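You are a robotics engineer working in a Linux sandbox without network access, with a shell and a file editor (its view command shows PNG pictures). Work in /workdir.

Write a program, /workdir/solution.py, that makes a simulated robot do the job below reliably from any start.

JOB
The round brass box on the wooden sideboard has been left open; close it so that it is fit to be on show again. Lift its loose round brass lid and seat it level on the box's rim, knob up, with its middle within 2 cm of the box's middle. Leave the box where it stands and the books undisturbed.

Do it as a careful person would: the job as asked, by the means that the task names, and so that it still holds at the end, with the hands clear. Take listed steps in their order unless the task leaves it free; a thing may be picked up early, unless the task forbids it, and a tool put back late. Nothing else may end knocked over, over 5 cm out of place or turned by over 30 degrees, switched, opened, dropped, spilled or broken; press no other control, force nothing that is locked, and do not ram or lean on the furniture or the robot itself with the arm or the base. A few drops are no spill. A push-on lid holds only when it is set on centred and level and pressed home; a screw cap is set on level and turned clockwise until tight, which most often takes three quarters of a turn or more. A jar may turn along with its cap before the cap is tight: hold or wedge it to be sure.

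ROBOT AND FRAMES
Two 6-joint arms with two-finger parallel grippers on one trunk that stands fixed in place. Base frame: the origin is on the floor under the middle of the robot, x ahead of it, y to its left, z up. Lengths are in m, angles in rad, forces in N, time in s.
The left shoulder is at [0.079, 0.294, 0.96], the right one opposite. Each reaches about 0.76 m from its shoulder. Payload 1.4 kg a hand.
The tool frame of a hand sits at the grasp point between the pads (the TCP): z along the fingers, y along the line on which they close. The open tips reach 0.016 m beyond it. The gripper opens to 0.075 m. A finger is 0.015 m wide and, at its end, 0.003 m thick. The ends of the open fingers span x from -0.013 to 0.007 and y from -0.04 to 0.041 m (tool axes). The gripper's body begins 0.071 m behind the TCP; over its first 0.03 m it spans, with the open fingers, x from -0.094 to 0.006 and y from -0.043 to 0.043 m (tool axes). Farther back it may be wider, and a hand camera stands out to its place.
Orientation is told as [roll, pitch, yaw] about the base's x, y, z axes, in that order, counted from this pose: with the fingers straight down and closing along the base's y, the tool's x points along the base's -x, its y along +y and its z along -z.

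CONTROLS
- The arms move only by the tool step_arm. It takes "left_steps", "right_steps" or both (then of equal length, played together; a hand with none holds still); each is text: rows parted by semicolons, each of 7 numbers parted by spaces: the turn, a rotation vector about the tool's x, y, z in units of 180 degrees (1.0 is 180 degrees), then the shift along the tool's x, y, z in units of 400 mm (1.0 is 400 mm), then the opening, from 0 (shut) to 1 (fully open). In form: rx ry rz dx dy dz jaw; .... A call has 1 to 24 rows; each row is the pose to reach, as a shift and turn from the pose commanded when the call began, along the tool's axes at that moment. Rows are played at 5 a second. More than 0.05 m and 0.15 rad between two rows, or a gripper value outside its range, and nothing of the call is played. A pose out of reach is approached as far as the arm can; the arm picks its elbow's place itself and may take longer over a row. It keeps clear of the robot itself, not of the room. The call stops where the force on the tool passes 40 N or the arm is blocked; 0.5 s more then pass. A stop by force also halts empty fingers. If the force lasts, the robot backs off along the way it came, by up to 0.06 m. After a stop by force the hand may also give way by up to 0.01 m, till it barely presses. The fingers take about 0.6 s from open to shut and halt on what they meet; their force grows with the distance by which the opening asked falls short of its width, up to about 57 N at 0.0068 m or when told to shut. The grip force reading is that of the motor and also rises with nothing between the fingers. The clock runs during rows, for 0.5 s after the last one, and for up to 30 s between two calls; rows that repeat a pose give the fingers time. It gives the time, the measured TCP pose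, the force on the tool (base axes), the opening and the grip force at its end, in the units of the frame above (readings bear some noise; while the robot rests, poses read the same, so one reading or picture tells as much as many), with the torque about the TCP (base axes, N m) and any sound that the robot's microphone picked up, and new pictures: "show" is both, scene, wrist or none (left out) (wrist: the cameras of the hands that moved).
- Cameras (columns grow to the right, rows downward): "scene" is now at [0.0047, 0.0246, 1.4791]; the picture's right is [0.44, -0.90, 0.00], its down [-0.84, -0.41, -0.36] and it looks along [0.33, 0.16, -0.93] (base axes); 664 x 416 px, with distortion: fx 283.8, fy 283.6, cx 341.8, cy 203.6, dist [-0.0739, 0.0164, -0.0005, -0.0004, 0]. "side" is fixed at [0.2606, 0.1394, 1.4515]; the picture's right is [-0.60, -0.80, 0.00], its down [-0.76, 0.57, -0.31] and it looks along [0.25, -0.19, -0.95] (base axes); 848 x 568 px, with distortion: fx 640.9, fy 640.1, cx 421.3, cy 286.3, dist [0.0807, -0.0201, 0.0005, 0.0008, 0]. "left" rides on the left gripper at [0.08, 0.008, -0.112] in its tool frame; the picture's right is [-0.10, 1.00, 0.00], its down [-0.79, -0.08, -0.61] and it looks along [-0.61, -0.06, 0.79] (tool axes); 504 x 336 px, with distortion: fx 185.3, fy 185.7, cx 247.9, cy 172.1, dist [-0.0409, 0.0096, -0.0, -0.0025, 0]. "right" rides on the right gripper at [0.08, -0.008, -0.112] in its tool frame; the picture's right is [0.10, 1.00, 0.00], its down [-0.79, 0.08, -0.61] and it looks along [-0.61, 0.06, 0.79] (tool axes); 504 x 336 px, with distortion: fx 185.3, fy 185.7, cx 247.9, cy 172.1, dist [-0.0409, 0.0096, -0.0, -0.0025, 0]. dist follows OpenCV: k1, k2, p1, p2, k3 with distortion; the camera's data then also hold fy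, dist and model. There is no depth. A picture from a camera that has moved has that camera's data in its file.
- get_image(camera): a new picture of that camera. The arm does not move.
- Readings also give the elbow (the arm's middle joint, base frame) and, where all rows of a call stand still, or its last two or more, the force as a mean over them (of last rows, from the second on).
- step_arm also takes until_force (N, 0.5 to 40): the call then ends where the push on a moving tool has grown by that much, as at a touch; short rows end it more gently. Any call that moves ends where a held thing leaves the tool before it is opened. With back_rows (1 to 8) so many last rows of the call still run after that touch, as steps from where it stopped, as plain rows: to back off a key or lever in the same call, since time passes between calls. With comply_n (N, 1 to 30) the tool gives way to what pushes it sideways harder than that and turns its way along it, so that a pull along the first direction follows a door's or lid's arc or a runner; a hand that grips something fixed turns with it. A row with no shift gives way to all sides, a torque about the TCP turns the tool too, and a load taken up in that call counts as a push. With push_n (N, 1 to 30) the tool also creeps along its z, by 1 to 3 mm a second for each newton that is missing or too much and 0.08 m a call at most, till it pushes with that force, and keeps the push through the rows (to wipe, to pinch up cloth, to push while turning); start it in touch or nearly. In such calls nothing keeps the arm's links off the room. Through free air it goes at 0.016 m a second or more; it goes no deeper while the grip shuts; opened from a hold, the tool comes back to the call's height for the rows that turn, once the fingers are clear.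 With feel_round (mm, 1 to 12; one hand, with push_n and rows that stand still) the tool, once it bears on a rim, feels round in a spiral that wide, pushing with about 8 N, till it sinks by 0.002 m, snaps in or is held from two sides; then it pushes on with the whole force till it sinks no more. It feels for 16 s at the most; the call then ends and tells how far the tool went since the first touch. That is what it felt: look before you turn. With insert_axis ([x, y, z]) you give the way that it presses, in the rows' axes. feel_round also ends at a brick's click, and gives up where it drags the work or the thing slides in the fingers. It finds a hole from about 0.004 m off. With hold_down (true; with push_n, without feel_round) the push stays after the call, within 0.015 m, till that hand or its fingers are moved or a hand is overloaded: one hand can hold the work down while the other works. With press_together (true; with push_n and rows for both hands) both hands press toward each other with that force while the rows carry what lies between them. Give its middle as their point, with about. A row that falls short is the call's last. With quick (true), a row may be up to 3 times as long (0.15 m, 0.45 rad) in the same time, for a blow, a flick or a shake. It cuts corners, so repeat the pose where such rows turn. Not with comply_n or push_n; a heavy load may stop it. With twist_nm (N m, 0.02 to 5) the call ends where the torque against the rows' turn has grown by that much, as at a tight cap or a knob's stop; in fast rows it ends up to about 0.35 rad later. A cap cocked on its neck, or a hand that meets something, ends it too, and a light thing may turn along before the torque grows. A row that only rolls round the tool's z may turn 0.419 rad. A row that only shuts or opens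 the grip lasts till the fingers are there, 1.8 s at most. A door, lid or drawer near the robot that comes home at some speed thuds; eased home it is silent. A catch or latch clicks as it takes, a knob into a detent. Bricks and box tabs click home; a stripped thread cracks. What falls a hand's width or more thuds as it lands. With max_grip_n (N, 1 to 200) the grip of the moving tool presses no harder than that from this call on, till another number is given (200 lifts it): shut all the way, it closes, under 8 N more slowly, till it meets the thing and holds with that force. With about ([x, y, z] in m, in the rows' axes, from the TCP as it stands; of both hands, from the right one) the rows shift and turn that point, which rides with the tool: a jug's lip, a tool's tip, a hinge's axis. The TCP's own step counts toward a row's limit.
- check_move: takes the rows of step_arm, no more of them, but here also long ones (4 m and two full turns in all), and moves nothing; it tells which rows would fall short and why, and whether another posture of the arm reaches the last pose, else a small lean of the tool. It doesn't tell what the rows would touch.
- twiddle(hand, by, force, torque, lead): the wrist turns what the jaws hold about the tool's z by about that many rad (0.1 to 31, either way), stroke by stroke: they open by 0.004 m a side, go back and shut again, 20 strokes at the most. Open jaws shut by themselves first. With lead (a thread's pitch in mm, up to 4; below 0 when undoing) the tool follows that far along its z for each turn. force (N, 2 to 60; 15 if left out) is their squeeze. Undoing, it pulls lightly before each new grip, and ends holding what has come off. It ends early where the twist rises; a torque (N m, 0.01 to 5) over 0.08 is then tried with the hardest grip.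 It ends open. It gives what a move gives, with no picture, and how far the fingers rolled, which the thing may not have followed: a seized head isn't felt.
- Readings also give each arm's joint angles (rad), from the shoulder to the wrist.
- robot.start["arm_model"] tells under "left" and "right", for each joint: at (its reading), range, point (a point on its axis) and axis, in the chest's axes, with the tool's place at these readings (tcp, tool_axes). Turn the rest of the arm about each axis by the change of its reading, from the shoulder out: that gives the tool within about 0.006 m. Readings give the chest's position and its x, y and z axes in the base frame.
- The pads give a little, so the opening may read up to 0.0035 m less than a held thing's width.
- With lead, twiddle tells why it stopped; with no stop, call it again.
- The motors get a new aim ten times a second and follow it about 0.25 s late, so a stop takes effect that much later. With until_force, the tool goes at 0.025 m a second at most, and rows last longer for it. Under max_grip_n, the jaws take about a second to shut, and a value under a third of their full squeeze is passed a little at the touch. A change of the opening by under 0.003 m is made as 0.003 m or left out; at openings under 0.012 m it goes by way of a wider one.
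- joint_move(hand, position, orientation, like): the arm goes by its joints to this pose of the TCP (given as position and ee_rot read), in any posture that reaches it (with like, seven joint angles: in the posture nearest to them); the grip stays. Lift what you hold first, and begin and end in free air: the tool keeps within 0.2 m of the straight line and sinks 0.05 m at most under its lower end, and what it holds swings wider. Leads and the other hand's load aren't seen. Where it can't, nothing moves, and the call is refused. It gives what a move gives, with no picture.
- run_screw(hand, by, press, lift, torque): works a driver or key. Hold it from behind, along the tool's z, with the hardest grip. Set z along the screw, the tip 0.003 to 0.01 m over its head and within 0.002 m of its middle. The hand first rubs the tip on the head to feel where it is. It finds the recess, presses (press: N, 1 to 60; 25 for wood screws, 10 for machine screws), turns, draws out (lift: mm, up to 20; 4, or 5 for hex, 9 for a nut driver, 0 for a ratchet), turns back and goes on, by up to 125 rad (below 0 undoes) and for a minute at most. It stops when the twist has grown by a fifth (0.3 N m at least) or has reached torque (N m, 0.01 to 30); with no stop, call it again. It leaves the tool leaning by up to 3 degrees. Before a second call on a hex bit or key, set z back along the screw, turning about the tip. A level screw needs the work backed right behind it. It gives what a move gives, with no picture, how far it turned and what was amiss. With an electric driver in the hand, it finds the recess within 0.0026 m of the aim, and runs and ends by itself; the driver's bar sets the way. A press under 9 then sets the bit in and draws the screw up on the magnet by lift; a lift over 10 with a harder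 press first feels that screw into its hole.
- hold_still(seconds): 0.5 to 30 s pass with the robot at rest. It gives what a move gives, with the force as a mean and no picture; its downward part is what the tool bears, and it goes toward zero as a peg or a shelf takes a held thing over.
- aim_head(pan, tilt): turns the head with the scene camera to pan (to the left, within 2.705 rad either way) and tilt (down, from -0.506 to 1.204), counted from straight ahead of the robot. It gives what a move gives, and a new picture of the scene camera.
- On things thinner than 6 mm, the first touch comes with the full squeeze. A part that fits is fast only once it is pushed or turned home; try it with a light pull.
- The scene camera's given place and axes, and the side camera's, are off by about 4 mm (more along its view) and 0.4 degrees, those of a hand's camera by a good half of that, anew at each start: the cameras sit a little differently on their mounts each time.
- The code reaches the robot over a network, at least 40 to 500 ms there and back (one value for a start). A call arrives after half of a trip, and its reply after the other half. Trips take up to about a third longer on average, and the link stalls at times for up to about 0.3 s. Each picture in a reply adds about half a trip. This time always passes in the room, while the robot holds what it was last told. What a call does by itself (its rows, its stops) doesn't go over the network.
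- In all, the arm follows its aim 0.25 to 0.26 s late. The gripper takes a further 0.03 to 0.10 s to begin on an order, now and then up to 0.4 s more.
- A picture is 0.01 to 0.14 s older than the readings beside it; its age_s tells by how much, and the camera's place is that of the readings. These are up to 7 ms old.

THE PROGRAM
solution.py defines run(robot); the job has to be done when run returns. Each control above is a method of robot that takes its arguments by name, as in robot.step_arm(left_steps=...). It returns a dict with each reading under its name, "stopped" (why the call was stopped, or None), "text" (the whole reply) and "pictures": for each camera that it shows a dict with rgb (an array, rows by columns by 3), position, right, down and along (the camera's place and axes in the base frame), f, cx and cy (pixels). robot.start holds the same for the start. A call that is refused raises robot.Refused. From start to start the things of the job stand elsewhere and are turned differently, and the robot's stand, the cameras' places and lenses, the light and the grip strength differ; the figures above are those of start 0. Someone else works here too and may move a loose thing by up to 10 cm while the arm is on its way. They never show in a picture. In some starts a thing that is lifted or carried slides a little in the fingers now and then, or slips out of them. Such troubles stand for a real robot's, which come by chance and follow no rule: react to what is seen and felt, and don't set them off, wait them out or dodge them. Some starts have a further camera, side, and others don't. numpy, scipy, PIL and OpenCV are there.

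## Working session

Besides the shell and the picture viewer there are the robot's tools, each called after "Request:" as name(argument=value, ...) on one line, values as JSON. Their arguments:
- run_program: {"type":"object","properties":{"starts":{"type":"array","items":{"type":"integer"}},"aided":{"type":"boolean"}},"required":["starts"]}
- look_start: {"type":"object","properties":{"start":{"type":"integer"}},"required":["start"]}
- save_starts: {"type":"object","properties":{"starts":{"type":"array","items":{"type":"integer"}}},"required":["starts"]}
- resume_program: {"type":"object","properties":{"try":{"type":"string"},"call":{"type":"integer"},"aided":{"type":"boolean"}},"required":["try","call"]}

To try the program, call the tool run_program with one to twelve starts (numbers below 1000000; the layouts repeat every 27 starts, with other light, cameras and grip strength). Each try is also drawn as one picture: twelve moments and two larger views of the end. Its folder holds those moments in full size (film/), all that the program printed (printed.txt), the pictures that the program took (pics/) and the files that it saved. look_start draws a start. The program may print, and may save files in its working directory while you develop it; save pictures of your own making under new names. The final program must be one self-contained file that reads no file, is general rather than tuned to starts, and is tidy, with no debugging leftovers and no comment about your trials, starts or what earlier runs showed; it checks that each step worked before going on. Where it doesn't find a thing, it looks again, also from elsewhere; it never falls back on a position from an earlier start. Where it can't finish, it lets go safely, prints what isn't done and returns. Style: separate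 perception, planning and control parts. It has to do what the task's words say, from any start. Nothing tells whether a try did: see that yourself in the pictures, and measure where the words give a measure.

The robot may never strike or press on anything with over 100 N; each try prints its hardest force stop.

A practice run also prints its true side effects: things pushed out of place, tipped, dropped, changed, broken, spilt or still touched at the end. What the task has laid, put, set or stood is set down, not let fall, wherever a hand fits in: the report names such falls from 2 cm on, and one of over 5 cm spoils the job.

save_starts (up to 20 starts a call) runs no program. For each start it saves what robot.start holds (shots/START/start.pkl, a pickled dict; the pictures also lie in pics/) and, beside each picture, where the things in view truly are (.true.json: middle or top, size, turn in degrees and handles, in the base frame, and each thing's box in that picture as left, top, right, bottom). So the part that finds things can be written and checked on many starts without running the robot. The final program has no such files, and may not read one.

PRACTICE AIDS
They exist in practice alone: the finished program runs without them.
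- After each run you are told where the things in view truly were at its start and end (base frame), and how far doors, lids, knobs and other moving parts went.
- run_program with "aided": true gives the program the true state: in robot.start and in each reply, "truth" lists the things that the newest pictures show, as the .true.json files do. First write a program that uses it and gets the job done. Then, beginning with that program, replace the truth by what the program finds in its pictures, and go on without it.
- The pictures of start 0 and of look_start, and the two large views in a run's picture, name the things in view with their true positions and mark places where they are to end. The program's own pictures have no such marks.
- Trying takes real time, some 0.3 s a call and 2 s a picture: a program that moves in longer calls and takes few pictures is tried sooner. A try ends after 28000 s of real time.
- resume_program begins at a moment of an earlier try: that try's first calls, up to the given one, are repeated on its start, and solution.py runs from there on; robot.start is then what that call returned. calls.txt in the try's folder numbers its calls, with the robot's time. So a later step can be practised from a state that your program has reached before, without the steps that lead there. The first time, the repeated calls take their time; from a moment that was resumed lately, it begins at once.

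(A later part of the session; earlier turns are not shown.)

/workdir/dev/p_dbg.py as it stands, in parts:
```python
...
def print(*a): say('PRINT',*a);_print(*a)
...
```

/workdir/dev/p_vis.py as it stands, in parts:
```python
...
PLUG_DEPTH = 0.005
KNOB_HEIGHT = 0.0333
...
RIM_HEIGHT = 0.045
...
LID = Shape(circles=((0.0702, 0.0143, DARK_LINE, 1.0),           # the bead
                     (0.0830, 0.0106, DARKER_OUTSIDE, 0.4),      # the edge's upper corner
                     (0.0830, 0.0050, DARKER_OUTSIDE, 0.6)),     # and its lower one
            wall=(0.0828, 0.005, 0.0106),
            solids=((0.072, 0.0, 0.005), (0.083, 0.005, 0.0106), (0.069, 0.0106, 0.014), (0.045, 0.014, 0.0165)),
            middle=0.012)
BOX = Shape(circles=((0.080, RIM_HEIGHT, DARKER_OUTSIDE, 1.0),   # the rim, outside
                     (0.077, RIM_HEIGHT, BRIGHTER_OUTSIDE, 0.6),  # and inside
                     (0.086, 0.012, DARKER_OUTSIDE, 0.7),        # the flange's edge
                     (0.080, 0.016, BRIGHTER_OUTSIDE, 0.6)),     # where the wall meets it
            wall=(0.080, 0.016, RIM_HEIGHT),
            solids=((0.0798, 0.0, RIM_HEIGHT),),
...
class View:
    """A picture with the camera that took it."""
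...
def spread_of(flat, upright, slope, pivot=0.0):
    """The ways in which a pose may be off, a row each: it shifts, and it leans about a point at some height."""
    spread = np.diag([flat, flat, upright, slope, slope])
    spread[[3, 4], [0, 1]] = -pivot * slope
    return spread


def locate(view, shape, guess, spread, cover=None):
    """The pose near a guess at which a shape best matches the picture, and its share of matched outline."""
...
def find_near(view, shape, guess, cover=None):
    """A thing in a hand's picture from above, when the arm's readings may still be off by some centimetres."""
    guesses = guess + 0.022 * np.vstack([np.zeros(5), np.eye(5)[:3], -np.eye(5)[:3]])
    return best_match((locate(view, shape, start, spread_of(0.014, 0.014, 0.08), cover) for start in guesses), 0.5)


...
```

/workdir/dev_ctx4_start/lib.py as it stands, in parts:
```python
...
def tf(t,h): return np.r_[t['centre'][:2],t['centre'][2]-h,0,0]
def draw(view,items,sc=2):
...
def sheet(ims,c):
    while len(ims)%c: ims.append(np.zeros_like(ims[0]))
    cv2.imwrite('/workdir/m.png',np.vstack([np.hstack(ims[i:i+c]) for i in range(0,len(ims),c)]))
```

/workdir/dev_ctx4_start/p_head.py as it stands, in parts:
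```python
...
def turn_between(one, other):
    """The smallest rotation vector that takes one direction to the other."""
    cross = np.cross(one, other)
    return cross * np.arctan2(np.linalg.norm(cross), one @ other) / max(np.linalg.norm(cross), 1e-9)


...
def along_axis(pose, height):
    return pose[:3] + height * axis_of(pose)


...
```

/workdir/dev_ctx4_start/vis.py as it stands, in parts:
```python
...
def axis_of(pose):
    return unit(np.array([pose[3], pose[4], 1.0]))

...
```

```bash
cd /workdir; cat dev/p_ctl.py; cat dev/p_job.py; cat dev/p_dbg.py
```

```text
# ----------------------------------------------------------------------------- control

DEAD_BAND = np.array([4, 15, 8, 6.5, 6, 6]) * 1e-3       # rad that a moving joint trails its aim, by friction
GIVE = np.array([0.024, 0.024, 0.024, 0.17, 0.17, 0.17])  # rad that a joint yields to the lid, for each m of lever
READY_OPENING = 0.7
MOST_ROWS = 24


def steps_between(one, other, shift, angle):
    return int(1 + max(np.linalg.norm(other.position - one.position) / shift,
                       np.linalg.norm(turn_of(one.rotation.T @ other.rotation)) / angle))


class Arm:
    """Moves one hand. The joints are soft and stick, so each is aimed past its goal by as much as it will trail."""

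    def __init__(self, robot, side):
        self.robot, self.side = robot, side
        self.chain = Chain(robot.start, side)
        self.opening = 1.0
        self.loaded = False
        self.parked = False
        self.droop, self.band = np.zeros(6), DEAD_BAND
        self._read(robot.start)
        self._set_aim(self.frame)

    def _read(self, reply):
        turned = Rotation.from_euler("xyz", reply[f"{self.side}_ee_rot"]).as_matrix()
        self.frame = Frame(np.array(reply[f"{self.side}_position"]), turned @ FINGERS_DOWN)
        self.joints = np.array(reply[f"{self.side}_joint angles"])[self.chain.used]
        self.width = reply[f"{self.side}_grip_width"]

    def _set_aim(self, frame):
        self.aim, self.aim_joints = frame, self.chain.inverse(frame, self.joints)[0]

    def _sag(self, joints):
        tool, points, axes = self.chain.forward(joints)
        return self.loaded * GIVE * np.cross(axes, tool.position - points)[:, 2]

    def _in_short_steps(self, aims):
        """Steps that fit into a row each, and that slow the elbow as it straightens."""
        steps = [self.aim_joints]
        for aim in aims:
            count = max(steps_between(self.chain.forward(steps[-1])[0], self.chain.forward(aim)[0], 0.035, 0.11),
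                        int(1 + abs(aim[2] - steps[-1][2]) / (0.12 * aim[2])))
            steps += list(np.linspace(steps[-1], aim, count + 1)[1:])
        return steps[1:]

    def _play(self, aims):
        """Sends the joints' aims as rows of step_arm."""
        aims = self._in_short_steps(aims)
        for first in range(0, len(aims), MOST_ROWS):
            batch = aims[first:first + MOST_ROWS]
            frames = [self.chain.forward(joints)[0] for joints in batch]
            to_tool = self.aim.rotation.T
            rows = [np.r_[turn_of(to_tool @ frame.rotation) / np.pi, to_tool @ (frame.position - self.aim.position) / 0.4,
                          self.opening] for frame in frames]
            text = ";".join(" ".join(f"{value:.6f}" for value in row) for row in rows)
            reply = self.robot.step_arm(**{f"{self.side}_steps": text})
            self._read(reply)
            self.parked = False
            self.aim, self.aim_joints = frames[-1], batch[-1]
            trouble = reply["stopped"] or next((key for key in reply if "out of reach" in key), None)
            if trouble:
                self._read(self.robot.hold_still(seconds=2))
                self._set_aim(self.frame)
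                raise Setback(f"{self.side} arm: {trouble}")

    def _follow(self, path, in_free_air=True):
        """Takes the joints along a path, and learns from where they stop how far they trail."""
        start = joints = self.joints
        slack = self.aim_joints - joints - self.droop - self._sag(joints)
        pull = np.clip(slack / self.band, -1, 1)
        aims = []
        for goal in path:
            pull = np.clip(pull + 3 * (goal - joints) / self.band, -1, 1)
            aims.append(goal + self.droop + self._sag(goal) + pull * self.band)
            joints = goal
        self._play(aims + aims[-1:])
        if in_free_air:
            driven = (np.abs(pull) > 0.99) & ((path[-1] - start) * pull > 0.003)
            short = np.clip(path[-1] - self.joints, -0.012, 0.012) * driven
            self.droop = self.droop + 0.2 * short
            self.band = np.clip(self.band + 0.2 * short * pull, 0.4 * DEAD_BAND, 2 * DEAD_BAND)

    def glide(self, *frames, step=0.012):
        """Straight lines from frame to frame."""
        path, here = [self.joints], self.frame
        for frame in frames:
            count = steps_between(here, frame, step, 0.07)
            for share in np.arange(1, count + 1) / count:
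                path.append(self.chain.inverse(here.toward(frame, share), path[-1])[0])
            here = frame
        self._follow(path[1:])

    def nudge(self, frame):
        """Closes a gap of a few mm across the fingers with base and wrist, which stick least."""
        across = frame.rotation[:, :2].T
        for _ in range(3):
            gap = across @ (frame.position - self.frame.position)
            if np.linalg.norm(gap) < 0.0015:
                break
            tool, points, axes = self.chain.forward(self.joints)
            goal = self.joints.copy()
            goal[[0, 3]] += np.linalg.solve(across @ np.cross(axes, tool.position - points)[[0, 3]].T, gap)
            self._follow([goal])

    def travel(self, frame, scene):
        """Takes the empty hand to a frame, above everything on the sideboard."""
        if self.parked:
            goal = self.chain.inverse(overhead(frame, scene), self.chain.zero)[0]
            count = int(2 + np.abs(goal - self.joints).sum() / 0.12)
            self._follow(list(np.linspace(self.joints, goal, count + 1)[1:]))
        self.glide(overhead(self.frame, scene), overhead(frame, scene), frame, step=0.025)

    def set_down(self, drop):
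        """Sinks by the shoulder alone, which keeps the way down exact, until the load rests on something."""
        start, top, depth = self.joints, self.frame.position[2], 0.0
        for deeper in drop + 0.005 * np.arange(8):
            height = self.frame.position[2]
            depths, depth = np.linspace(depth, deeper, int(2 + abs(deeper - depth) / 0.003))[1:], deeper
            self._follow([self.chain.raised(start, -step) for step in depths], in_free_air=False)
            if height - self.frame.position[2] < 0.0015 and self.frame.position[2] > top - depth + 0.008:
                return
        raise Setback("the lid met nothing to rest on")

    def grip(self):
        self.opening = 0.0
        self._play([self.aim_joints] * 3)
        self.loaded = self.has_knob()

    def has_knob(self):
        return abs(self.width - KNOB_WIDTH) < 0.005

    def release(self):
        """Takes the strain off the joints, so that the hand stays where it is, and opens."""
        self.loaded = False
        slack = self.joints + self.droop
        self._play([slack] * 2)
        self.opening = READY_OPENING
        self._play([slack] * 3)

    def park(self):
        """Stands the hand upright, high and out of the head's view of the sideboard."""
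        shoulder = self.chain.points[0]
        place = np.array([shoulder[0] + 0.25, shoulder[1] * 1.15, 0.86])
        frame = Frame(place, self.chain.facing(place, 0.0))
        like = np.insert(self.chain.inverse(frame, self.chain.zero)[0], 2, 0.0)
        reply = self.robot.joint_move(hand=self.side, position=place.tolist(), like=like.tolist(),
                                      orientation=Rotation.from_matrix(frame.rotation @ FINGERS_DOWN).as_euler("xyz").tolist())
        self._read(reply)
        self._set_aim(self.frame if reply["stopped"] else frame)
        self.parked = not reply["stopped"]

    def look(self):
        return View(self.robot.get_image(camera=self.side)["pictures"][self.side])


# ----------------------------------------------------------------------------- the job

HEAD_AIMS = ((0.15, 1.05), (0.45, 1.2), (-0.2, 1.1), (0.15, 0.8))
MOST_ROUNDS = 12


def needed(finding, complaint):
    if finding is None:
        raise Setback(complaint)
    return finding


class Carrier:
    """What one hand does with the lid, guided by its own camera."""

    def __init__(self, arm):
        self.arm, self.chain = arm, arm.chain
        self.scene = None
        self.taken_at = None
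        self.seen_from = None

    def look_down_on(self, pose):
        self.arm.travel(lookout(self.chain, pose), self.scene)
        return self.arm.look()

    def inspect(self):
        """Sees for itself where box and lid are. Tells whether the box is closed."""
        view = self.look_down_on(self.scene.box)
        covered = overlaps(self.scene.lid, self.scene.box)
        lid = find_near(view, LID, self.scene.lid) if covered else None
        box = needed(find_near(view, BOX, self.scene.box, lid), "the box is not where it was seen")
        self.scene = self.scene.with_box(box)
        if not covered:
            lid = find_near(self.look_down_on(self.scene.lid), LID, self.scene.lid)
        self.scene = self.scene.with_lid(needed(lid, "the lid is not where it was seen"))
        return sits_home(lid, box)

    def aim_at_knob(self, hold):
        """The frame for gripping, by a fresh look."""
        lid = track_lid(self.arm.look(), self.scene.lid)
        if lid is None or flat_distance(lid, self.scene.lid) > 0.025:
            raise Setback("the lid has moved")
        self.scene = self.scene.with_lid(lid)
        return hold.frame(self.chain, lid)

    def take(self, hold):
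        """Closes in on the knob, looking again on the way, and grips it."""
        self.arm.opening = READY_OPENING
        self.arm.travel(hold.frame(self.chain, self.scene.lid).drawn_back(0.025, 0.06), self.scene)
        self.arm.glide(self.aim_at_knob(hold).drawn_back(0.025, 0.015), step=0.008)
        frame = self.aim_at_knob(hold)
        for _ in range(3):
            self.arm.glide(frame, step=0.008)
            frame = self.aim_at_knob(hold)
            short = abs((frame.position - self.arm.frame.position) @ frame.rotation[:, 2])
            if short < 0.0025:
                break
        if short > 0.0045:
            raise Setback("the fingers do not get to the knob")
        self.arm.nudge(frame)
        self.taken_at = self.seen_from = self.arm.frame
        self.arm.grip()
        if not self.arm.loaded:
            raise Setback("the fingers missed the knob")

    def watch_lid(self):
        """Sees how the lid hangs in the fingers now."""
        view = self.arm.look()
        expected = carried_along(self.scene.lid, self.seen_from, self.arm.frame)
        lid = needed(track_lid(view, expected) if self.arm.has_knob() else None, "the lid has slipped")
        self.scene, self.seen_from = self.scene.with_lid(lid), self.arm.frame
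        return view

    def hover_frame(self, target, hold, height):
        """The frame from which sinking by the shoulder brings the lid to a target."""
        ground = self.scene.ground_under(target)
        landing = landing_frame(self.chain, self.seen_from, self.scene.lid, target, ground, hold.swing)
        return self.chain.above(landing, height + overhang(carried_along(self.scene.lid, self.seen_from, landing), ground))

    def carry(self, target, hold):
        self.arm.glide(self.arm.frame.shifted(CLEARANCE * UP))
        self.watch_lid()
        self.arm.glide(*carry_path(self.arm.frame, self.scene.lid, self.hover_frame(target, hold, CLEARANCE), self.scene.box))
        return self.watch_lid()

    def put_aside(self, spot, hold):
        self.carry(spot, hold)
        self.arm.set_down(self.scene.lid[2] - spot[2])
        self.let_go()

    def seat(self, hold):
        """Centres the lid over the box by sight and lowers it in."""
        view = self.carry(mouth_of(self.scene.box), hold)
        for attempt in range(10):
            mouth = mouth_of(needed(track_box(view, self.scene.box, self.scene.lid), "the box is not under the lid"))
            gap = self.scene.lid[2] - mouth[2]
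            entering = carried_along(self.scene.lid, *self.chain.sinking(self.arm.joints, gap))
            if attempt and flat_distance(entering, mouth) < leeway(entering, mouth, attempt):
                self.arm.set_down(gap + PLUG_DEPTH)
                self.scene = self.scene.with_lid(mouth_of(self.scene.box))
                return self.let_go()
            self.arm.glide(self.hover_frame(mouth, hold, 0.012), step=0.005)
            view = self.watch_lid()
        raise Setback("the lid does not come over the box's middle")

    def let_go(self):
        self.arm.release()
        self.arm.glide(self.arm.frame.drawn_back(0.012, 0.012), self.arm.frame.drawn_back(0.025, 0.08))

    def put_back(self):
        rise = max(self.arm.frame.position[2] - self.taken_at.position[2], 0.015)
        self.arm.glide(self.taken_at.shifted(rise * UP), self.chain.above(self.taken_at, 0.015))
        self.arm.set_down(0.015)

    def withdraw(self):
        """Parks the hand, whatever it was doing. A lid that it still holds goes back where it was taken."""
        if self.arm.parked:
            return
        if self.arm.loaded and self.arm.has_knob():
            self.put_back()
        if self.arm.opening < READY_OPENING:
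            self.let_go()
        if self.scene:
            self.arm.glide(overhead(self.arm.frame, self.scene), step=0.025)
        self.arm.park()


class Job:
    def __init__(self, robot):
        self.robot = robot
        self.hands = {side: Carrier(Arm(robot, side)) for side in ("left", "right")}
        self.box = None

    def withdraw(self, but=None):
        for side, hand in self.hands.items():
            if side != but:
                hand.withdraw()

    def survey(self):
        """Finds lid, box and books with the head, the hands out of the way."""
        self.withdraw()
        for pan, tilt in HEAD_AIMS:
            view = View(self.robot.aim_head(pan=pan, tilt=tilt)["pictures"]["scene"])
            found = search(view, self.box)
            if found:
                lid, self.box = found
                return Scene(lid, self.box, find_books(view, lid, self.box))
        raise Setback("the lid or the box is not to be seen")

    def plan(self):
        return plan_move({side: hand.chain for side, hand in self.hands.items()},
                         {side: hand.scene for side, hand in self.hands.items()})

    def work_a_round(self):
        """Looks, plans and carries the lid once. Tells whether the box is closed then."""
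        scene = self.survey()
        for hand in self.hands.values():
            hand.scene = scene
        unseen = list(self.hands)
        move = self.plan()
        while unseen and (move is None or move.side in unseen):
            side = unseen.pop(unseen.index(move.side) if move else 0)
            self.withdraw(but=side)
            if self.hands[side].inspect():
                return True
            move = self.plan()
        hand = self.hands[needed(move, "no hand can both take the lid and bring it to the box").side]
        self.withdraw(but=move.side)
        hand.take(move.take)
        if move.spot is not None:
            hand.put_aside(move.spot, move.leave)
            return False
        hand.seat(move.leave)
        return hand.inspect()

    def attempt(self, step):
        try:
            return step()
        except (Setback, self.robot.Refused) as trouble:
            print(f"Setback: {trouble}.")
            return False

    def run(self):
        closed = any(self.attempt(self.work_a_round) for _ in range(MOST_ROUNDS))
        self.attempt(self.withdraw)
        return closed


def run(robot):
    if Job(robot).run():
        print("The box is closed.")
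    else:
        print("Not done: the lid is not seated on the box.")

# ---- practice only
import pickle
np.set_printoptions(linewidth=200,suppress=True,precision=1)
LOG=[];TRUTH={};SHOTS=[]
def say(*a): LOG.append(' '.join(str(x) for x in a))
class Spy:
    def __init__(s,robot): s._r=robot;s.start=robot.start;s.Refused=robot.Refused;s.last=robot.start;s.rec(robot.start)
    def rec(s,r):
        for t in r.get('truth',[]) or []: TRUTH[t['name']]=t
    def __getattr__(s,n):
        f=getattr(s._r,n)
        def g(**k):
            r=f(**k);s.rec(r);s.last=r;return r
        return g
_follow=Arm._follow
def follow(self,path,in_free_air=True):
    q0=self.joints
    try: _follow(self,path,in_free_air)
    finally:
        f=self.chain.forward(path[-1])[0];g=self.chain.forward(self.joints)[0];o=self.chain.outward(f.position);e=g.position-f.position
        say('  %s t%.0f n%d err rad/lat/z'%(self.side[0],self.robot.last.get('time',0),len(path)),np.array([e@o,e@np.cross(UP,o),e[2]])*1e3,'dq',((path[-1]-q0)*1e3).round().astype(int),'eq',((self.joints-path[-1])*1e3).round().astype(int),'droop',(self.droop*1e3).round().astype(int),'el %.2f'%self.joints[2],'w',self.width)
Arm._follow=follow
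def dump():
    open('log.txt','w').write('\n'.join(LOG)+'\n');pickle.dump(SHOTS,open('shots.pkl','wb'))
def tfoot(n):
    t=TRUTH[n];return np.r_[t['centre'][:2],t['centre'][2]-(0.0205 if 'lid' in n else 0.0225)]
CTX={}
_look=Arm.look
def look(self):
    r=self.robot.get_image(camera=self.side)
    import inspect as I
    tag='/'.join(f.function for f in I.stack()[1:4] if f.function not in('run','wrapped'))
    SHOTS.append(dict(tag=tag,side=self.side,pic=r['pictures'][self.side],lid=TRUTH.get('brass lid'),box=TRUTH.get('round brass box'),hand=(self.frame.position,self.frame.rotation),joints=self.joints,width=self.width,fits=[]))
    CTX['arm']=self
    say('LOOK',len(SHOTS)-1,tag,'lean %.1f/%.2f'%(np.degrees(np.arccos(-self.frame.rotation[2,2])),self.joints[2]))
    if TRUTH: say('   true lid',tfoot('brass lid')*1e3,'tilt',TRUTH['brass lid']['tilt'],'box',tfoot('round brass box')*1e3,'off',(tfoot('brass lid')-tfoot('round brass box'))*1e3-[0,0,40])
    return View(r['pictures'][self.side])
Arm.look=look
_fn,_tl,_tb=find_near,track_lid,track_box
def report(name,guess,p,extra):
    SHOTS[-1]['fits'].append((name,guess,p,extra));name0=name
    if p is None: say('   %s NOT FOUND'%name,'m%.2f'%CTX['m'])
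    else: say('   %s'%name[-3:],'m%.2f'%CTX['m'],p[:3]*1e3,'slope',np.degrees(p[3:]),'from guess',(p-guess)[:3]*1e3,*(('err',(p[:3]-tfoot(name))*1e3) if TRUTH else ()))
def rel(lid,p):
    if p is not None and lid is not None: say('   REL',(lid[:3]-along_axis(p,0.04))*1e3,'slant',np.degrees(lid[3:]-p[3:]))
def find_near(view,shape,guess,cover=None):
    p=_fn(view,shape,guess,cover);report('brass lid' if shape is LID else 'round brass box',guess,p,cover);rel(cover,p);return p
def track_lid(view,guess):
    p=_tl(view,guess);report('brass lid',guess,p,None);return p
def track_box(view,guess,lid):
    p=_tb(view,guess,lid);report('round brass box',guess,p,lid);rel(lid,p);return p
_plan=plan_move
def plan_move(chains,scenes):
    m=_plan(chains,scenes)
    if m is None: say('PLAN none');return m
    scene=scenes[m.side];say('PLAN %s take %.0f/%.0f/%.0f leave %.0f/%.0f/%.0f'%(m.side,*np.degrees([m.take.lean,m.take.swing]),m.take.lack*1e3,*np.degrees([m.leave.lean,m.leave.swing]),m.leave.lack*1e3),'' if m.spot is None else m.spot[:2]*1e3,'lid',scene.lid[:3]*1e3,'box',scene.box[:3]*1e3);return m
_sl=search
def search(view,box):
    p=_sl(view,box);say('SURVEY',*(('none',) if p is None else ('lid',p[0][:3]*1e3,np.degrees(p[0][3:]),'box',p[1][:3]*1e3)),*(('true lid',tfoot('brass lid')*1e3,TRUTH['brass lid']['tilt']) if TRUTH else ()));return p
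_bm=best_match
def best_match(ms,least):
    ms=list(ms);CTX['m']=max([m[1] for m in ms],default=0);return _bm(ms,least)
_print=print
def print(*a): say('PRINT',*a);_print(*a)
if 'run' in globals():
    _run=run
    def run(robot):
        try: _run(Spy(robot))
        finally: dump()
```

```bash
cd /workdir; ls runs | tail -20; tail -60 runs/022_start33/log.txt; cat runs/022_start33/calls.txt | tail -40
```

```text
015_start25
016_start25
017_start25
018_start25
019_start25
019_start6
020_start11
020_start25
020_start29
020_start52
020_start6
020_start79
021_start11
021_start19
021_start25
021_start6
022_start33
022_start46
022_start52
022_start79
  l t47 n1 err rad/lat/z [ 1.  -0.   0.9] dq [  0 -69  14  56   0  -1] eq [ 0 -1  0 -3  0  1] droop [-1 -2 -1 -1 -1 -1] el 1.74 w 0.0522
SURVEY lid [549.  132.4 559.3] [ 0.6 -0.3] box [710.2 -69.8 560.1] true lid [550.  124.  559.5] 0
PLAN right take 58/0/0 leave 58/0/0  lid [549.  132.4 559.3] box [710.2 -69.8 560.1]
  r t58 n26 err rad/lat/z [-2.2  1.8 -1.4] dq [ 516  883 -787 -766   -3   -3] eq [ 2 -2  7  0 -7 -7] droop [ 0  0 -1  0  1  1] el 1.30 w 0.075
  r t60 n3 err rad/lat/z [-0.9 -0.6 -0.9] dq [-2  2 -7  0  7  7] eq [-1  0  2  0  0  5] droop [ 0  0 -2  0  1  0] el 1.30 w 0.075
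LOOK 7 look_down_on/inspect/work_a_round lean 37.9/1.30
   true lid [550.  124.  559.5] tilt 0 box [711.  -78.  559.5] off [-161.  202.  -40.]
   box m0.80 [705.5 -87.  545. ] slope [3.2 1.8] from guess [ -4.6 -17.2 -15.2] err [ -5.5  -9.  -14.5]
  r t64 n11 err rad/lat/z [-0.9  1.4 -0.5] dq [ 370 -119  339 -223    0   -5] eq [ 3  0  3 -1  2  2] droop [-1  0 -3  0  1  0] el 1.64 w 0.075
LOOK 8 look_down_on/inspect/work_a_round lean 37.8/1.64
   true lid [550.  124.  559.5] tilt 0 box [711.  -78.  559.5] off [-161.  202.  -40.]
   lid m0.83 [548.9 113.8 545.4] slope [2.3 2.3] from guess [ 4.6 -1.4  1.3] err [ -1.1 -10.2 -14.1]
PLAN right take 58/0/0 leave 58/0/7  lid [548.9 113.8 545.4] box [705.5 -87.  545. ]
  r t68 n8 err rad/lat/z [ 0.9 -1.5 -0.3] dq [  -8  351 -308 -336    2   -5] eq [-1  3 -8  5  5  1] droop [-1  0 -1 -1  1  0] el 1.32 w 0.0529
LOOK 9 aim_at_knob/take/work_a_round lean 54.6/1.32
   true lid [550.  124.  559.5] tilt 0 box [711.  -78.  559.5] off [-161.  202.  -40.]
   lid m0.82 [551.2 119.  547. ] slope [2.2 1.7] from guess [2.4 5.2 1.6] err [  1.2  -5.  -12.5]
  r t70 n6 err rad/lat/z [-0.7  0.3 -0.7] dq [   3  159 -137  -32  -11    3] eq [1 0 1 2 4 1] droop [-1  0 -1 -1  1  0] el 1.19 w 0.0529
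LOOK 10 aim_at_knob/take/work_a_round lean 55.1/1.19
   true lid [550.  124.  559.5] tilt 0 box [711.  -78.  559.5] off [-161.  202.  -40.]
   lid m0.83 [551.5 122.9 547.9] slope [2.6 1.8] from guess [0.2 3.9 0.9] err [  1.5  -1.1 -11.6]
  r t72 n5 err rad/lat/z [-0.4  0.3 -0.5] dq [   2  199 -344  150   -6    2] eq [ 1  0  5 -9  2 -1] droop [-1  0 -2  1  0  0] el 0.85 w 0.0529
LOOK 11 aim_at_knob/take/work_a_round lean 55.0/0.85
   true lid [550.  124.  559.5] tilt 0 box [711.  -78.  559.5] off [-161.  202.  -40.]
   lid m0.61 [551.2 124.6 549.6] slope [2.6 1.9] from guess [-0.3  1.7  1.7] err [ 1.2  0.6 -9.9]
  r t74 n1 err rad/lat/z [1.9 0.1 1.1] dq [ 2  0  0 -9  0  0] eq [  0   4 -10   0  -2   0] droop [-1  0 -2  1  0  0] el 0.84 w 0.0529
  r t75 n1 err rad/lat/z [ 0.2 -0.8  0.7] dq [-1  0  0  8  0  0] eq [-1 -2  0  3  0  2] droop [-1  0 -2  0  0  0] el 0.84 w 0.0529
  r t78 n2 err rad/lat/z [-0.1  0.1  0.1] dq [  0 -93 106 -13  -1  -1] eq [ 0 -1  4 -6  0  1] droop [-1  0 -3  1  0  0] el 0.95 w 0.02
LOOK 12 watch_lid/carry/seat lean 55.3/0.95
   true lid [549.  124.  580.5] tilt 0 box [711.  -78.  559.5] off [-162.  202.  -19.]
   lid m0.67 [550.9 124.7 572.1] slope [2.6 1.7] from guess [0.2 1.  0.7] err [ 1.9  0.7 -8.4]
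  r t86 n27 err rad/lat/z [ 0.7 -0.6  0.7] dq [-389  116 -428  288   12  -14] eq [  0  20 -54  45   2  -3] droop [-1 -2 -1 -1  0  0] el 0.47 w 0.02
LOOK 13 watch_lid/carry/seat lean 56.0/0.47
   true lid [718.  -82.  637.5] tilt 3 box [711.  -78.  559.5] off [ 7. -4. 38.]
   lid m0.67 [721.2 -83.2 612.6] slope [1.8 1.5] from guess [ 1.3 -0.4  0.8] err [  3.2  -1.2 -24.9]
   box m0.83 [707.6 -80.4 535.3] slope [4.4 1.5] from guess [ 2.1  6.6 -9.7] err [ -3.4  -2.4 -24.2]
   REL [10.6 -3.8 37.5] slant [-2.5  0.1]
  r t88 n4 err rad/lat/z [ 1.2 -1.   4.7] dq [   6   24   71 -160  -10   12] eq [ -2 -15  13   2  -1   0] droop [ 0  0 -3 -2  0  0] el 0.55 w 0.02
LOOK 14 watch_lid/seat/work_a_round lean 59.8/0.55
   true lid [710.  -82.  615.5] tilt 5 box [711.  -78.  559.5] off [-1. -4. 16.]
   lid m0.69 [721.  -76.2 600.8] slope [-1.6 -0.5] from guess [-0.8  0.1 -0.5] err [ 11.    5.8 -14.7]
   box m0.70 [717.5 -72.9 544.7] slope [3.4 1.1] from guess [12.  14.2 -0.3] err [  6.5   5.1 -14.8]
   REL [ 1.1 -4.1 16.2] slant [-5.  -1.6]
  r t90 n4 err rad/lat/z [1.2 0.3 2.1] dq [  6  15 -15 -75  -1   2] eq [-1  0 -8  6 -6  1] droop [ 0  0 -2 -3  0  0] el 0.53 w 0.02
LOOK 15 watch_lid/seat/work_a_round lean 64.2/0.53
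   true lid [720.  -74.  629.5] tilt 9 box [711.  -78.  559.5] off [ 9.  4. 30.]
   lid m0.58 [733.8 -67.2 614.4] slope [-5.6 -2.4] from guess [ 0.7  0.2 -0.2] err [ 13.8   6.8 -15.1]
   box m0.73 [717.6 -73.  545.2] slope [3.2 0.9] from guess [12.1 14.   0.2] err [  6.6   5.  -14.3]
   REL [13.9  5.1 29.2] slant [-8.8 -3.3]
  r t94 n11 err rad/lat/z [ 7.4  1.  12.4] dq [ 0 45  0  0  0  0] eq [  2 -12   0 -22   2   0] droop [ 0  0 -2 -3  0  0] el 0.53 w 0.02
  r t95 n2 err rad/lat/z [ 9.3 -3.1 16.5] dq [-2 20  0 22 -2  0] eq [ -4 -21   2 -19   2   0] droop [ 0  0 -2 -3  0  0] el 0.53 w 0.02
  r t100 n9 err rad/lat/z [2.7 0.3 3.5] dq [   1 -470  621 -151    2    1] eq [ 1  0 -5 -7  1  0] droop [ 0  0 -1 -3  0  0] el 1.15 w 0.0529
  r t103 n9 err rad/lat/z [-1.  -1.2 -1.2] dq [  -9 -218  217  458    4   -3] eq [-1  2 -2  5  3 -5] droop [ 0  0  0 -4 -1  1] el 1.36 w 0.0529
LOOK 16 look_down_on/inspect/work_a_round lean 37.6/1.36
   true lid [713.  -76.  602.5] tilt 2 box [711.  -78.  559.5] off [2. 2. 3.]
   lid m0.80 [712.7 -81.8 586. ] slope [1.6 0.5] from guess [ 4.7  3.9 -2.4] err [ -0.3  -5.8 -16.5]
   box m0.77 [706.9 -85.7 544.1] slope [3.3 1.8] from guess [ 1.3  1.3 -0.9] err [ -4.1  -7.7 -15.4]
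   REL [3.5 2.7 2. ] slant [-1.7 -1.2]
  r t106 n1 err rad/lat/z [0.8 0.5 0.6] dq [-1  0  2 -1 -1 -2] eq [ 1  0 -2 -1  1  2] droop [ 0  0  0 -4 -1  1] el 1.36 w 0.0529
PRINT The box is closed.
23 41.4 s step_arm
24 42.4 s step_arm
25 43.8 s step_arm
26 46.4 s step_arm
27 47.4 s step_arm
28 48.6 s joint_move
29 49.7 s aim_head
30 57.1 s step_arm
31 58.2 s step_arm
32 59.6 s step_arm
33 59.7 s get_image
34 64.0 s step_arm
35 64.1 s get_image
36 67.8 s step_arm
37 67.9 s get_image
38 70.2 s step_arm
39 70.3 s get_image
40 72.5 s step_arm
41 72.5 s get_image
42 73.9 s step_arm
43 74.8 s step_arm
44 76.4 s step_arm
45 77.8 s step_arm
46 77.9 s get_image
47 84.0 s step_arm
48 85.6 s step_arm
49 85.7 s get_image
50 87.9 s step_arm
51 87.9 s get_image
52 90.1 s step_arm
53 90.2 s get_image
54 93.6 s step_arm
55 94.8 s step_arm
56 95.8 s step_arm
57 97.2 s step_arm
58 100.4 s step_arm
59 103.0 s step_arm
60 103.0 s get_image
61 105.9 s step_arm
62 107.2 s joint_move
```

```bash
cd /workdir; cat dev/sum.py dev/lg.py dev/lib.py dev/t_fit.py; cat shots/0/pics/*scene*.true.json | head -80
```

```text
import sys,re,glob
# one line per try
for d in sorted(glob.glob(f'runs/{sys.argv[1]}_*'),key=lambda s:int(s.split('start')[1])):
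    L=open(d+'/log.txt').read().split('\n');o=[]
    for i,l in enumerate(L):
        if l.startswith('PLAN'): p=l
        if l.startswith('LOOK') and 'aim_at' in l and p: o.append(re.sub(r' lid .*','',p)[5:].replace('  ',' '));p=None
        if l.startswith('PRINT'): o.append('<'+l[6:].replace('Setback: ','')[:60]+'>')
    n=sum(l.startswith('LOOK') and 'watch_lid/seat' in l for l in L)
    rel=[l for l in L if l.startswith('   REL')]
    print(d[5:],' | '.join(o),'| seatlooks',n,re.sub(' +',' ',rel[-1]) if rel else '')
import sys,re
# lg.py RUN [from to] [m]   compact log
L=open(f'runs/{sys.argv[1]}/log.txt').read().split('\n');a,b=(int(sys.argv[2]),int(sys.argv[3])) if len(sys.argv)>3 else (0,999)
mv='m' in sys.argv[2:];k=0;out=[]
def r(s): return re.sub(r'\[ ','[',re.sub(r' +',' ',re.sub(r'(\d)\.( |\])',r'\1\2',s)))
for l in L:
    if l.startswith('LOOK'): k=int(l.split()[1])
    if not a<=k<=b: continue
    if l.startswith('LOOK'): p=l.split();out.append(f"#{p[1]} {p[2].replace('look_down_on/','').split('/work')[0]} L{p[-1]}")
    elif l.startswith('   true'):
        m=re.search(r'true lid (\[.*?\]) tilt (\d+).*off (\[.*?\])',l);o=[float(x) for x in m[3].strip('[]').split()]
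        out[-1]+=r(f" T{m[3] if abs(o[0])+abs(o[1])<60 else m[1]} t{m[2]}")
    elif l.startswith('   REL'): out[-1]+=r(' '+l)
    elif l.startswith('   '):
        m=re.search(r'(lid|box) (m\S+) \[.*?\] slope (\[.*?\]) from guess (\[.*?\])(?: err (\[.*?\]))?',l)
        out[-1]+=r(f" | {m[1]} {m[2]} s{m[3]} dg{m[4]}"+(f" e{m[5]}" if m[5] and 'inspect' in out[-1] else '')) if m else r(' |'+l)
    elif l.startswith('  '):
        if mv: out.append('   '+r(re.sub(r'droop \[.*?\]','',l).replace('err rad/lat/z','')))
    else: out.append(r(l)[:150])
print('\n'.join(out))
import sys,pickle,time,glob
exec(''.join(open(f'/workdir/dev/p_{n}.py').read() for n in('head','vis','plan')))
np.set_printoptions(linewidth=200,suppress=True,precision=1)
def tf(t,h): return np.r_[t['centre'][:2],t['centre'][2]-h,0,0]
def draw(view,items,sc=2):
    im=cv2.resize(view.rgb.astype(np.uint8)[:,:,::-1],None,fx=sc,fy=sc,interpolation=cv2.INTER_CUBIC)
    for shape,pose,cover in items:
        o=Outline(view,shape,pose,cover,96)
        if len(o.points)==0: continue
        e,n,w=o.edges(pose,2);p=o.pixels(pose);m=np.sum((p-e)*n,1)
        for pp,mm,ww in zip(p,m,w):
            col=(255,0,0) if ww==0 else (0,255,0) if abs(mm)<0.9 else (0,0,255)
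            cv2.circle(im,tuple(((pp+.5)*sc-.5).round().astype(int)),1,col,-1)
    return im
def sheet(ims,c):
    while len(ims)%c: ims.append(np.zeros_like(ims[0]))
    cv2.imwrite('/workdir/m.png',np.vstack([np.hstack(ims[i:i+c]) for i in range(0,len(ims),c)]))
from lib import *
ims=[]
for a in sys.argv[2:]:
    run,idx=a.split(':');S=pickle.load(open(f'runs/{run}/shots.pkl','rb'))
    for i in map(int,idx.split(',')):
        s=S[i];v=View(s['pic'])
        items=[(LID if 'lid' in n else BOX,p if p is not None else g,e) for n,g,p,e in s['fits']]
        im=np.ascontiguousarray(cv2.rotate(draw(v,items),cv2.ROTATE_180)[220:,150:860])
        cv2.putText(im,f"{run} {i} {s['tag'][:24]}",(5,20),0,0.6,(0,255,0),2);ims.append(im)
sheet(ims,int(sys.argv[1]))
{"time_s": 0.0, "things": [{"name": "brass lid", "centre": [0.462, 0.09, 0.58], "size": [0.166, 0.166, 0.041], "yaw": 147.0, "tilt": 0, "foot_top_z": [0.56, 0.601], "box": [359, 162, 405, 205]}, {"name": "round brass box", "centre": [0.622, -0.093, 0.582], "size": [0.172, 0.168, 0.045], "yaw": 154.0, "tilt": 0, "foot_top_z": [0.56, 0.605], "box": [422, 143, 469, 188]}, {"name": "Paper book", "centre": [0.282, 0.348, 0.626], "size": [0.23, 0.17, 0.024], "yaw": -48.0, "tilt": 0, "foot_top_z": [0.614, 0.638], "box": [287, 157, 331, 213]}, {"name": "Ferns book", "centre": [0.278, 0.373, 0.651], "size": [0.2, 0.15, 0.026], "yaw": -43.0, "tilt": 0, "foot_top_z": [0.638, 0.664], "box": [258, 152, 319, 206]}, {"name": "Quiet Rooms book", "centre": [0.317, 0.341, 0.601], "size": [0.26, 0.21, 0.026], "yaw": -39.0, "tilt": 0, "foot_top_z": [0.588, 0.614], "box": [283, 144, 346, 214]}, {"name": "Stone book", "centre": [0.331, 0.341, 0.574], "size": [0.27, 0.22, 0.028], "yaw": -45.0, "tilt": 0, "foot_top_z": [0.56, 0.588], "box": [263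, 146, 348, 215]}, {"name": "far top sideboard drawer", "centre": [0.401, 0.249, 0.426], "handles": [[0.268, 0.116, 0.466]], "moves": "slides", "axis": [-0.71, -0.71, 0.0], "now": 0.0, "shut_open": [0.0, 0.3], "box": [335, 209, 396, 237]}]}
```

```bash
cd /workdir; cp -r dev dev_ctx5_start
cat > dev/t_home.py <<'E'
from lib import *
import os
def gap(lid,box):
    off=lid[:3]-along_axis(box,RIM_HEIGHT-PLUG_DEPTH);a=axis_of(box)
    return off@a*1e3,np.degrees(np.linalg.norm(turn_between(axis_of(lid),a))),np.linalg.norm(np.cross(off,a))*1e3
for d in sorted(glob.glob('runs/*/shots.pkl')):
    if int(d[5:8])<int(sys.argv[1]): continue
    try: S=pickle.load(open(d,'rb'))
    except Exception as e: continue
    for i,s in enumerate(S):
        if not isinstance(s,dict) or 'inspect' not in s.get('tag','') or not s.get('lid'): continue
        t=tf(s['lid'],.0205)-tf(s['box'],.0225)
        if np.hypot(*t[:2])>0.05 or len(s['fits'])<2: continue
        v=View(s['pic']);gl=s['fits'][0][1];gb=s['fits'][1][1]
        lid=find_near(v,LID,gl)
        if lid is None: print(d,i,'none');continue
        box=find_near(v,BOX,gb,lid)
        if box is None: print(d,i,'no box');continue
        l2,ml=locate(v,LID,lid,spread_of(0.004,0.004,0.05,KNOB_HEIGHT));b2,mb=locate(v,BOX,box,spread_of(0.004,0.004,0.03),l2)
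        print(d[5:-10],i,'true',t[:3]*1e3-[0,0,40],s['lid']['tilt'],'| rise/slant/off',np.array(gap(lid,box)),np.array(gap(l2,b2)),'m %.2f %.2f'%(ml,mb))
E
python dev/t_home.py 12
```

```text
012_start22 10 true [ 3. -2.  3.] 2 | rise/slant/off [17.1  0.5 16. ] [17.8  0.7 16.1] m 0.88 0.67
013_start0 7 true [-3.  0.  0.] 0 | rise/slant/off [-2.   0.5  2. ] [-1.6  0.4  2.2] m 0.74 0.95
013_start21 14 true [-1.  0.  0.] 0 | rise/slant/off [-2.4  0.8  0.8] [-2.   0.6  0.6] m 0.77 0.90
014_start5 27 true [ 2. -2.  0.] 0 | rise/slant/off [-1.9  0.1  4.3] [-2.3  0.   4.5] m 0.68 0.63
014_start9 15 true [0. 0. 0.] 0 | rise/slant/off [-1.6  0.3  2.5] [-1.6  0.3  2.4] m 0.68 0.86
021_start11 16 true [1. 1. 0.] 0 | rise/slant/off [-1.   0.2  2.1] [-1.1  0.2  2.2] m 0.79 0.86
021_start19 21 true [2. 1. 0.] 0 | rise/slant/off [-0.1  0.3  2.9] [-0.5  0.2  3.2] m 0.70 0.82
021_start25 20 true [ 0. -1.  0.] 0 | rise/slant/off [-0.4  0.3  1. ] [-0.5  0.3  1.1] m 0.83 0.95
021_start6 17 true [-3. -1.  0.] 0 | rise/slant/off [-1.   0.1  1.8] [-1.   0.2  1.8] m 0.85 0.90
022_start33 16 true [2. 2. 3.] 2 | rise/slant/off [2.2 2.1 4.3] [1.8 1.9 4.5] m 0.80 0.61
022_start46 15 true [ 0. -1.  0.] 0 | rise/slant/off [-1.7  0.2  2. ] [-1.7  0.1  2.1] m 0.67 0.81
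022_start52 18 true [ 0. -1.  0.] 0 | rise/slant/off [-0.7  0.6  0.9] [-0.5  0.6  0.8] m 0.75 0.95
022_start79 8 true [3. 1. 0.] 0 | rise/slant/off [-0.2  0.5  3.2] [-0.4  0.7  3.3] m 0.69 0.80
```

```bash
cd /workdir; cat > dev/t_one.py <<'E'
from lib import *
ims=[]
for a in sys.argv[1:]:
    run,i=a.split(':');s=pickle.load(open(f'runs/{run}/shots.pkl','rb'))[int(i)]
    v=View(s['pic']);print([(f[0],f[1][:3]*1e3,f[2][:3]*1e3) for f in s['fits']],tf(s['lid'],.0205)*1e3,tf(s['box'],.0225)*1e3)
    gl=s['fits'][0][1];gb=s['fits'][1][1]
    lid=find_near(v,LID,gl);box=find_near(v,BOX,gb,lid);print(lid*1e3,box*1e3)
    im=np.ascontiguousarray(cv2.rotate(draw(v,[(LID,lid,None),(BOX,box,lid)],3),cv2.ROTATE_180)[450:1000,400:1150]);ims.append(im)
sheet(ims,2)
E
python dev/t_one.py 012_start22:10 022_start33:16
```

```text
[('brass lid', array([583.9,  42.9, 605.9]), array([588.8,  33. , 600.1])), ('round brass box', array([584. ,  41. , 559.5]), array([585. ,  34.3, 563.8]))] [587.   39.  602.5   0.    0. ] [584.   41.  559.5   0.    0. ]
[589.2  32.7 599.1 -19.4  40.6] [576.7  37.6 541.3 -25.2  47.5]
[('brass lid', array([708. , -85.7, 588.4]), array([712.7, -81.8, 586. ])), ('round brass box', array([705.5, -87. , 545. ]), array([706.9, -85.7, 544.1]))] [713.  -76.  602.5   0.    0. ] [711.  -78.  559.5   0.    0. ]
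[712.7 -81.8 586.   28.4   8.8] [706.9 -85.7 544.1  57.6  30.6]
```

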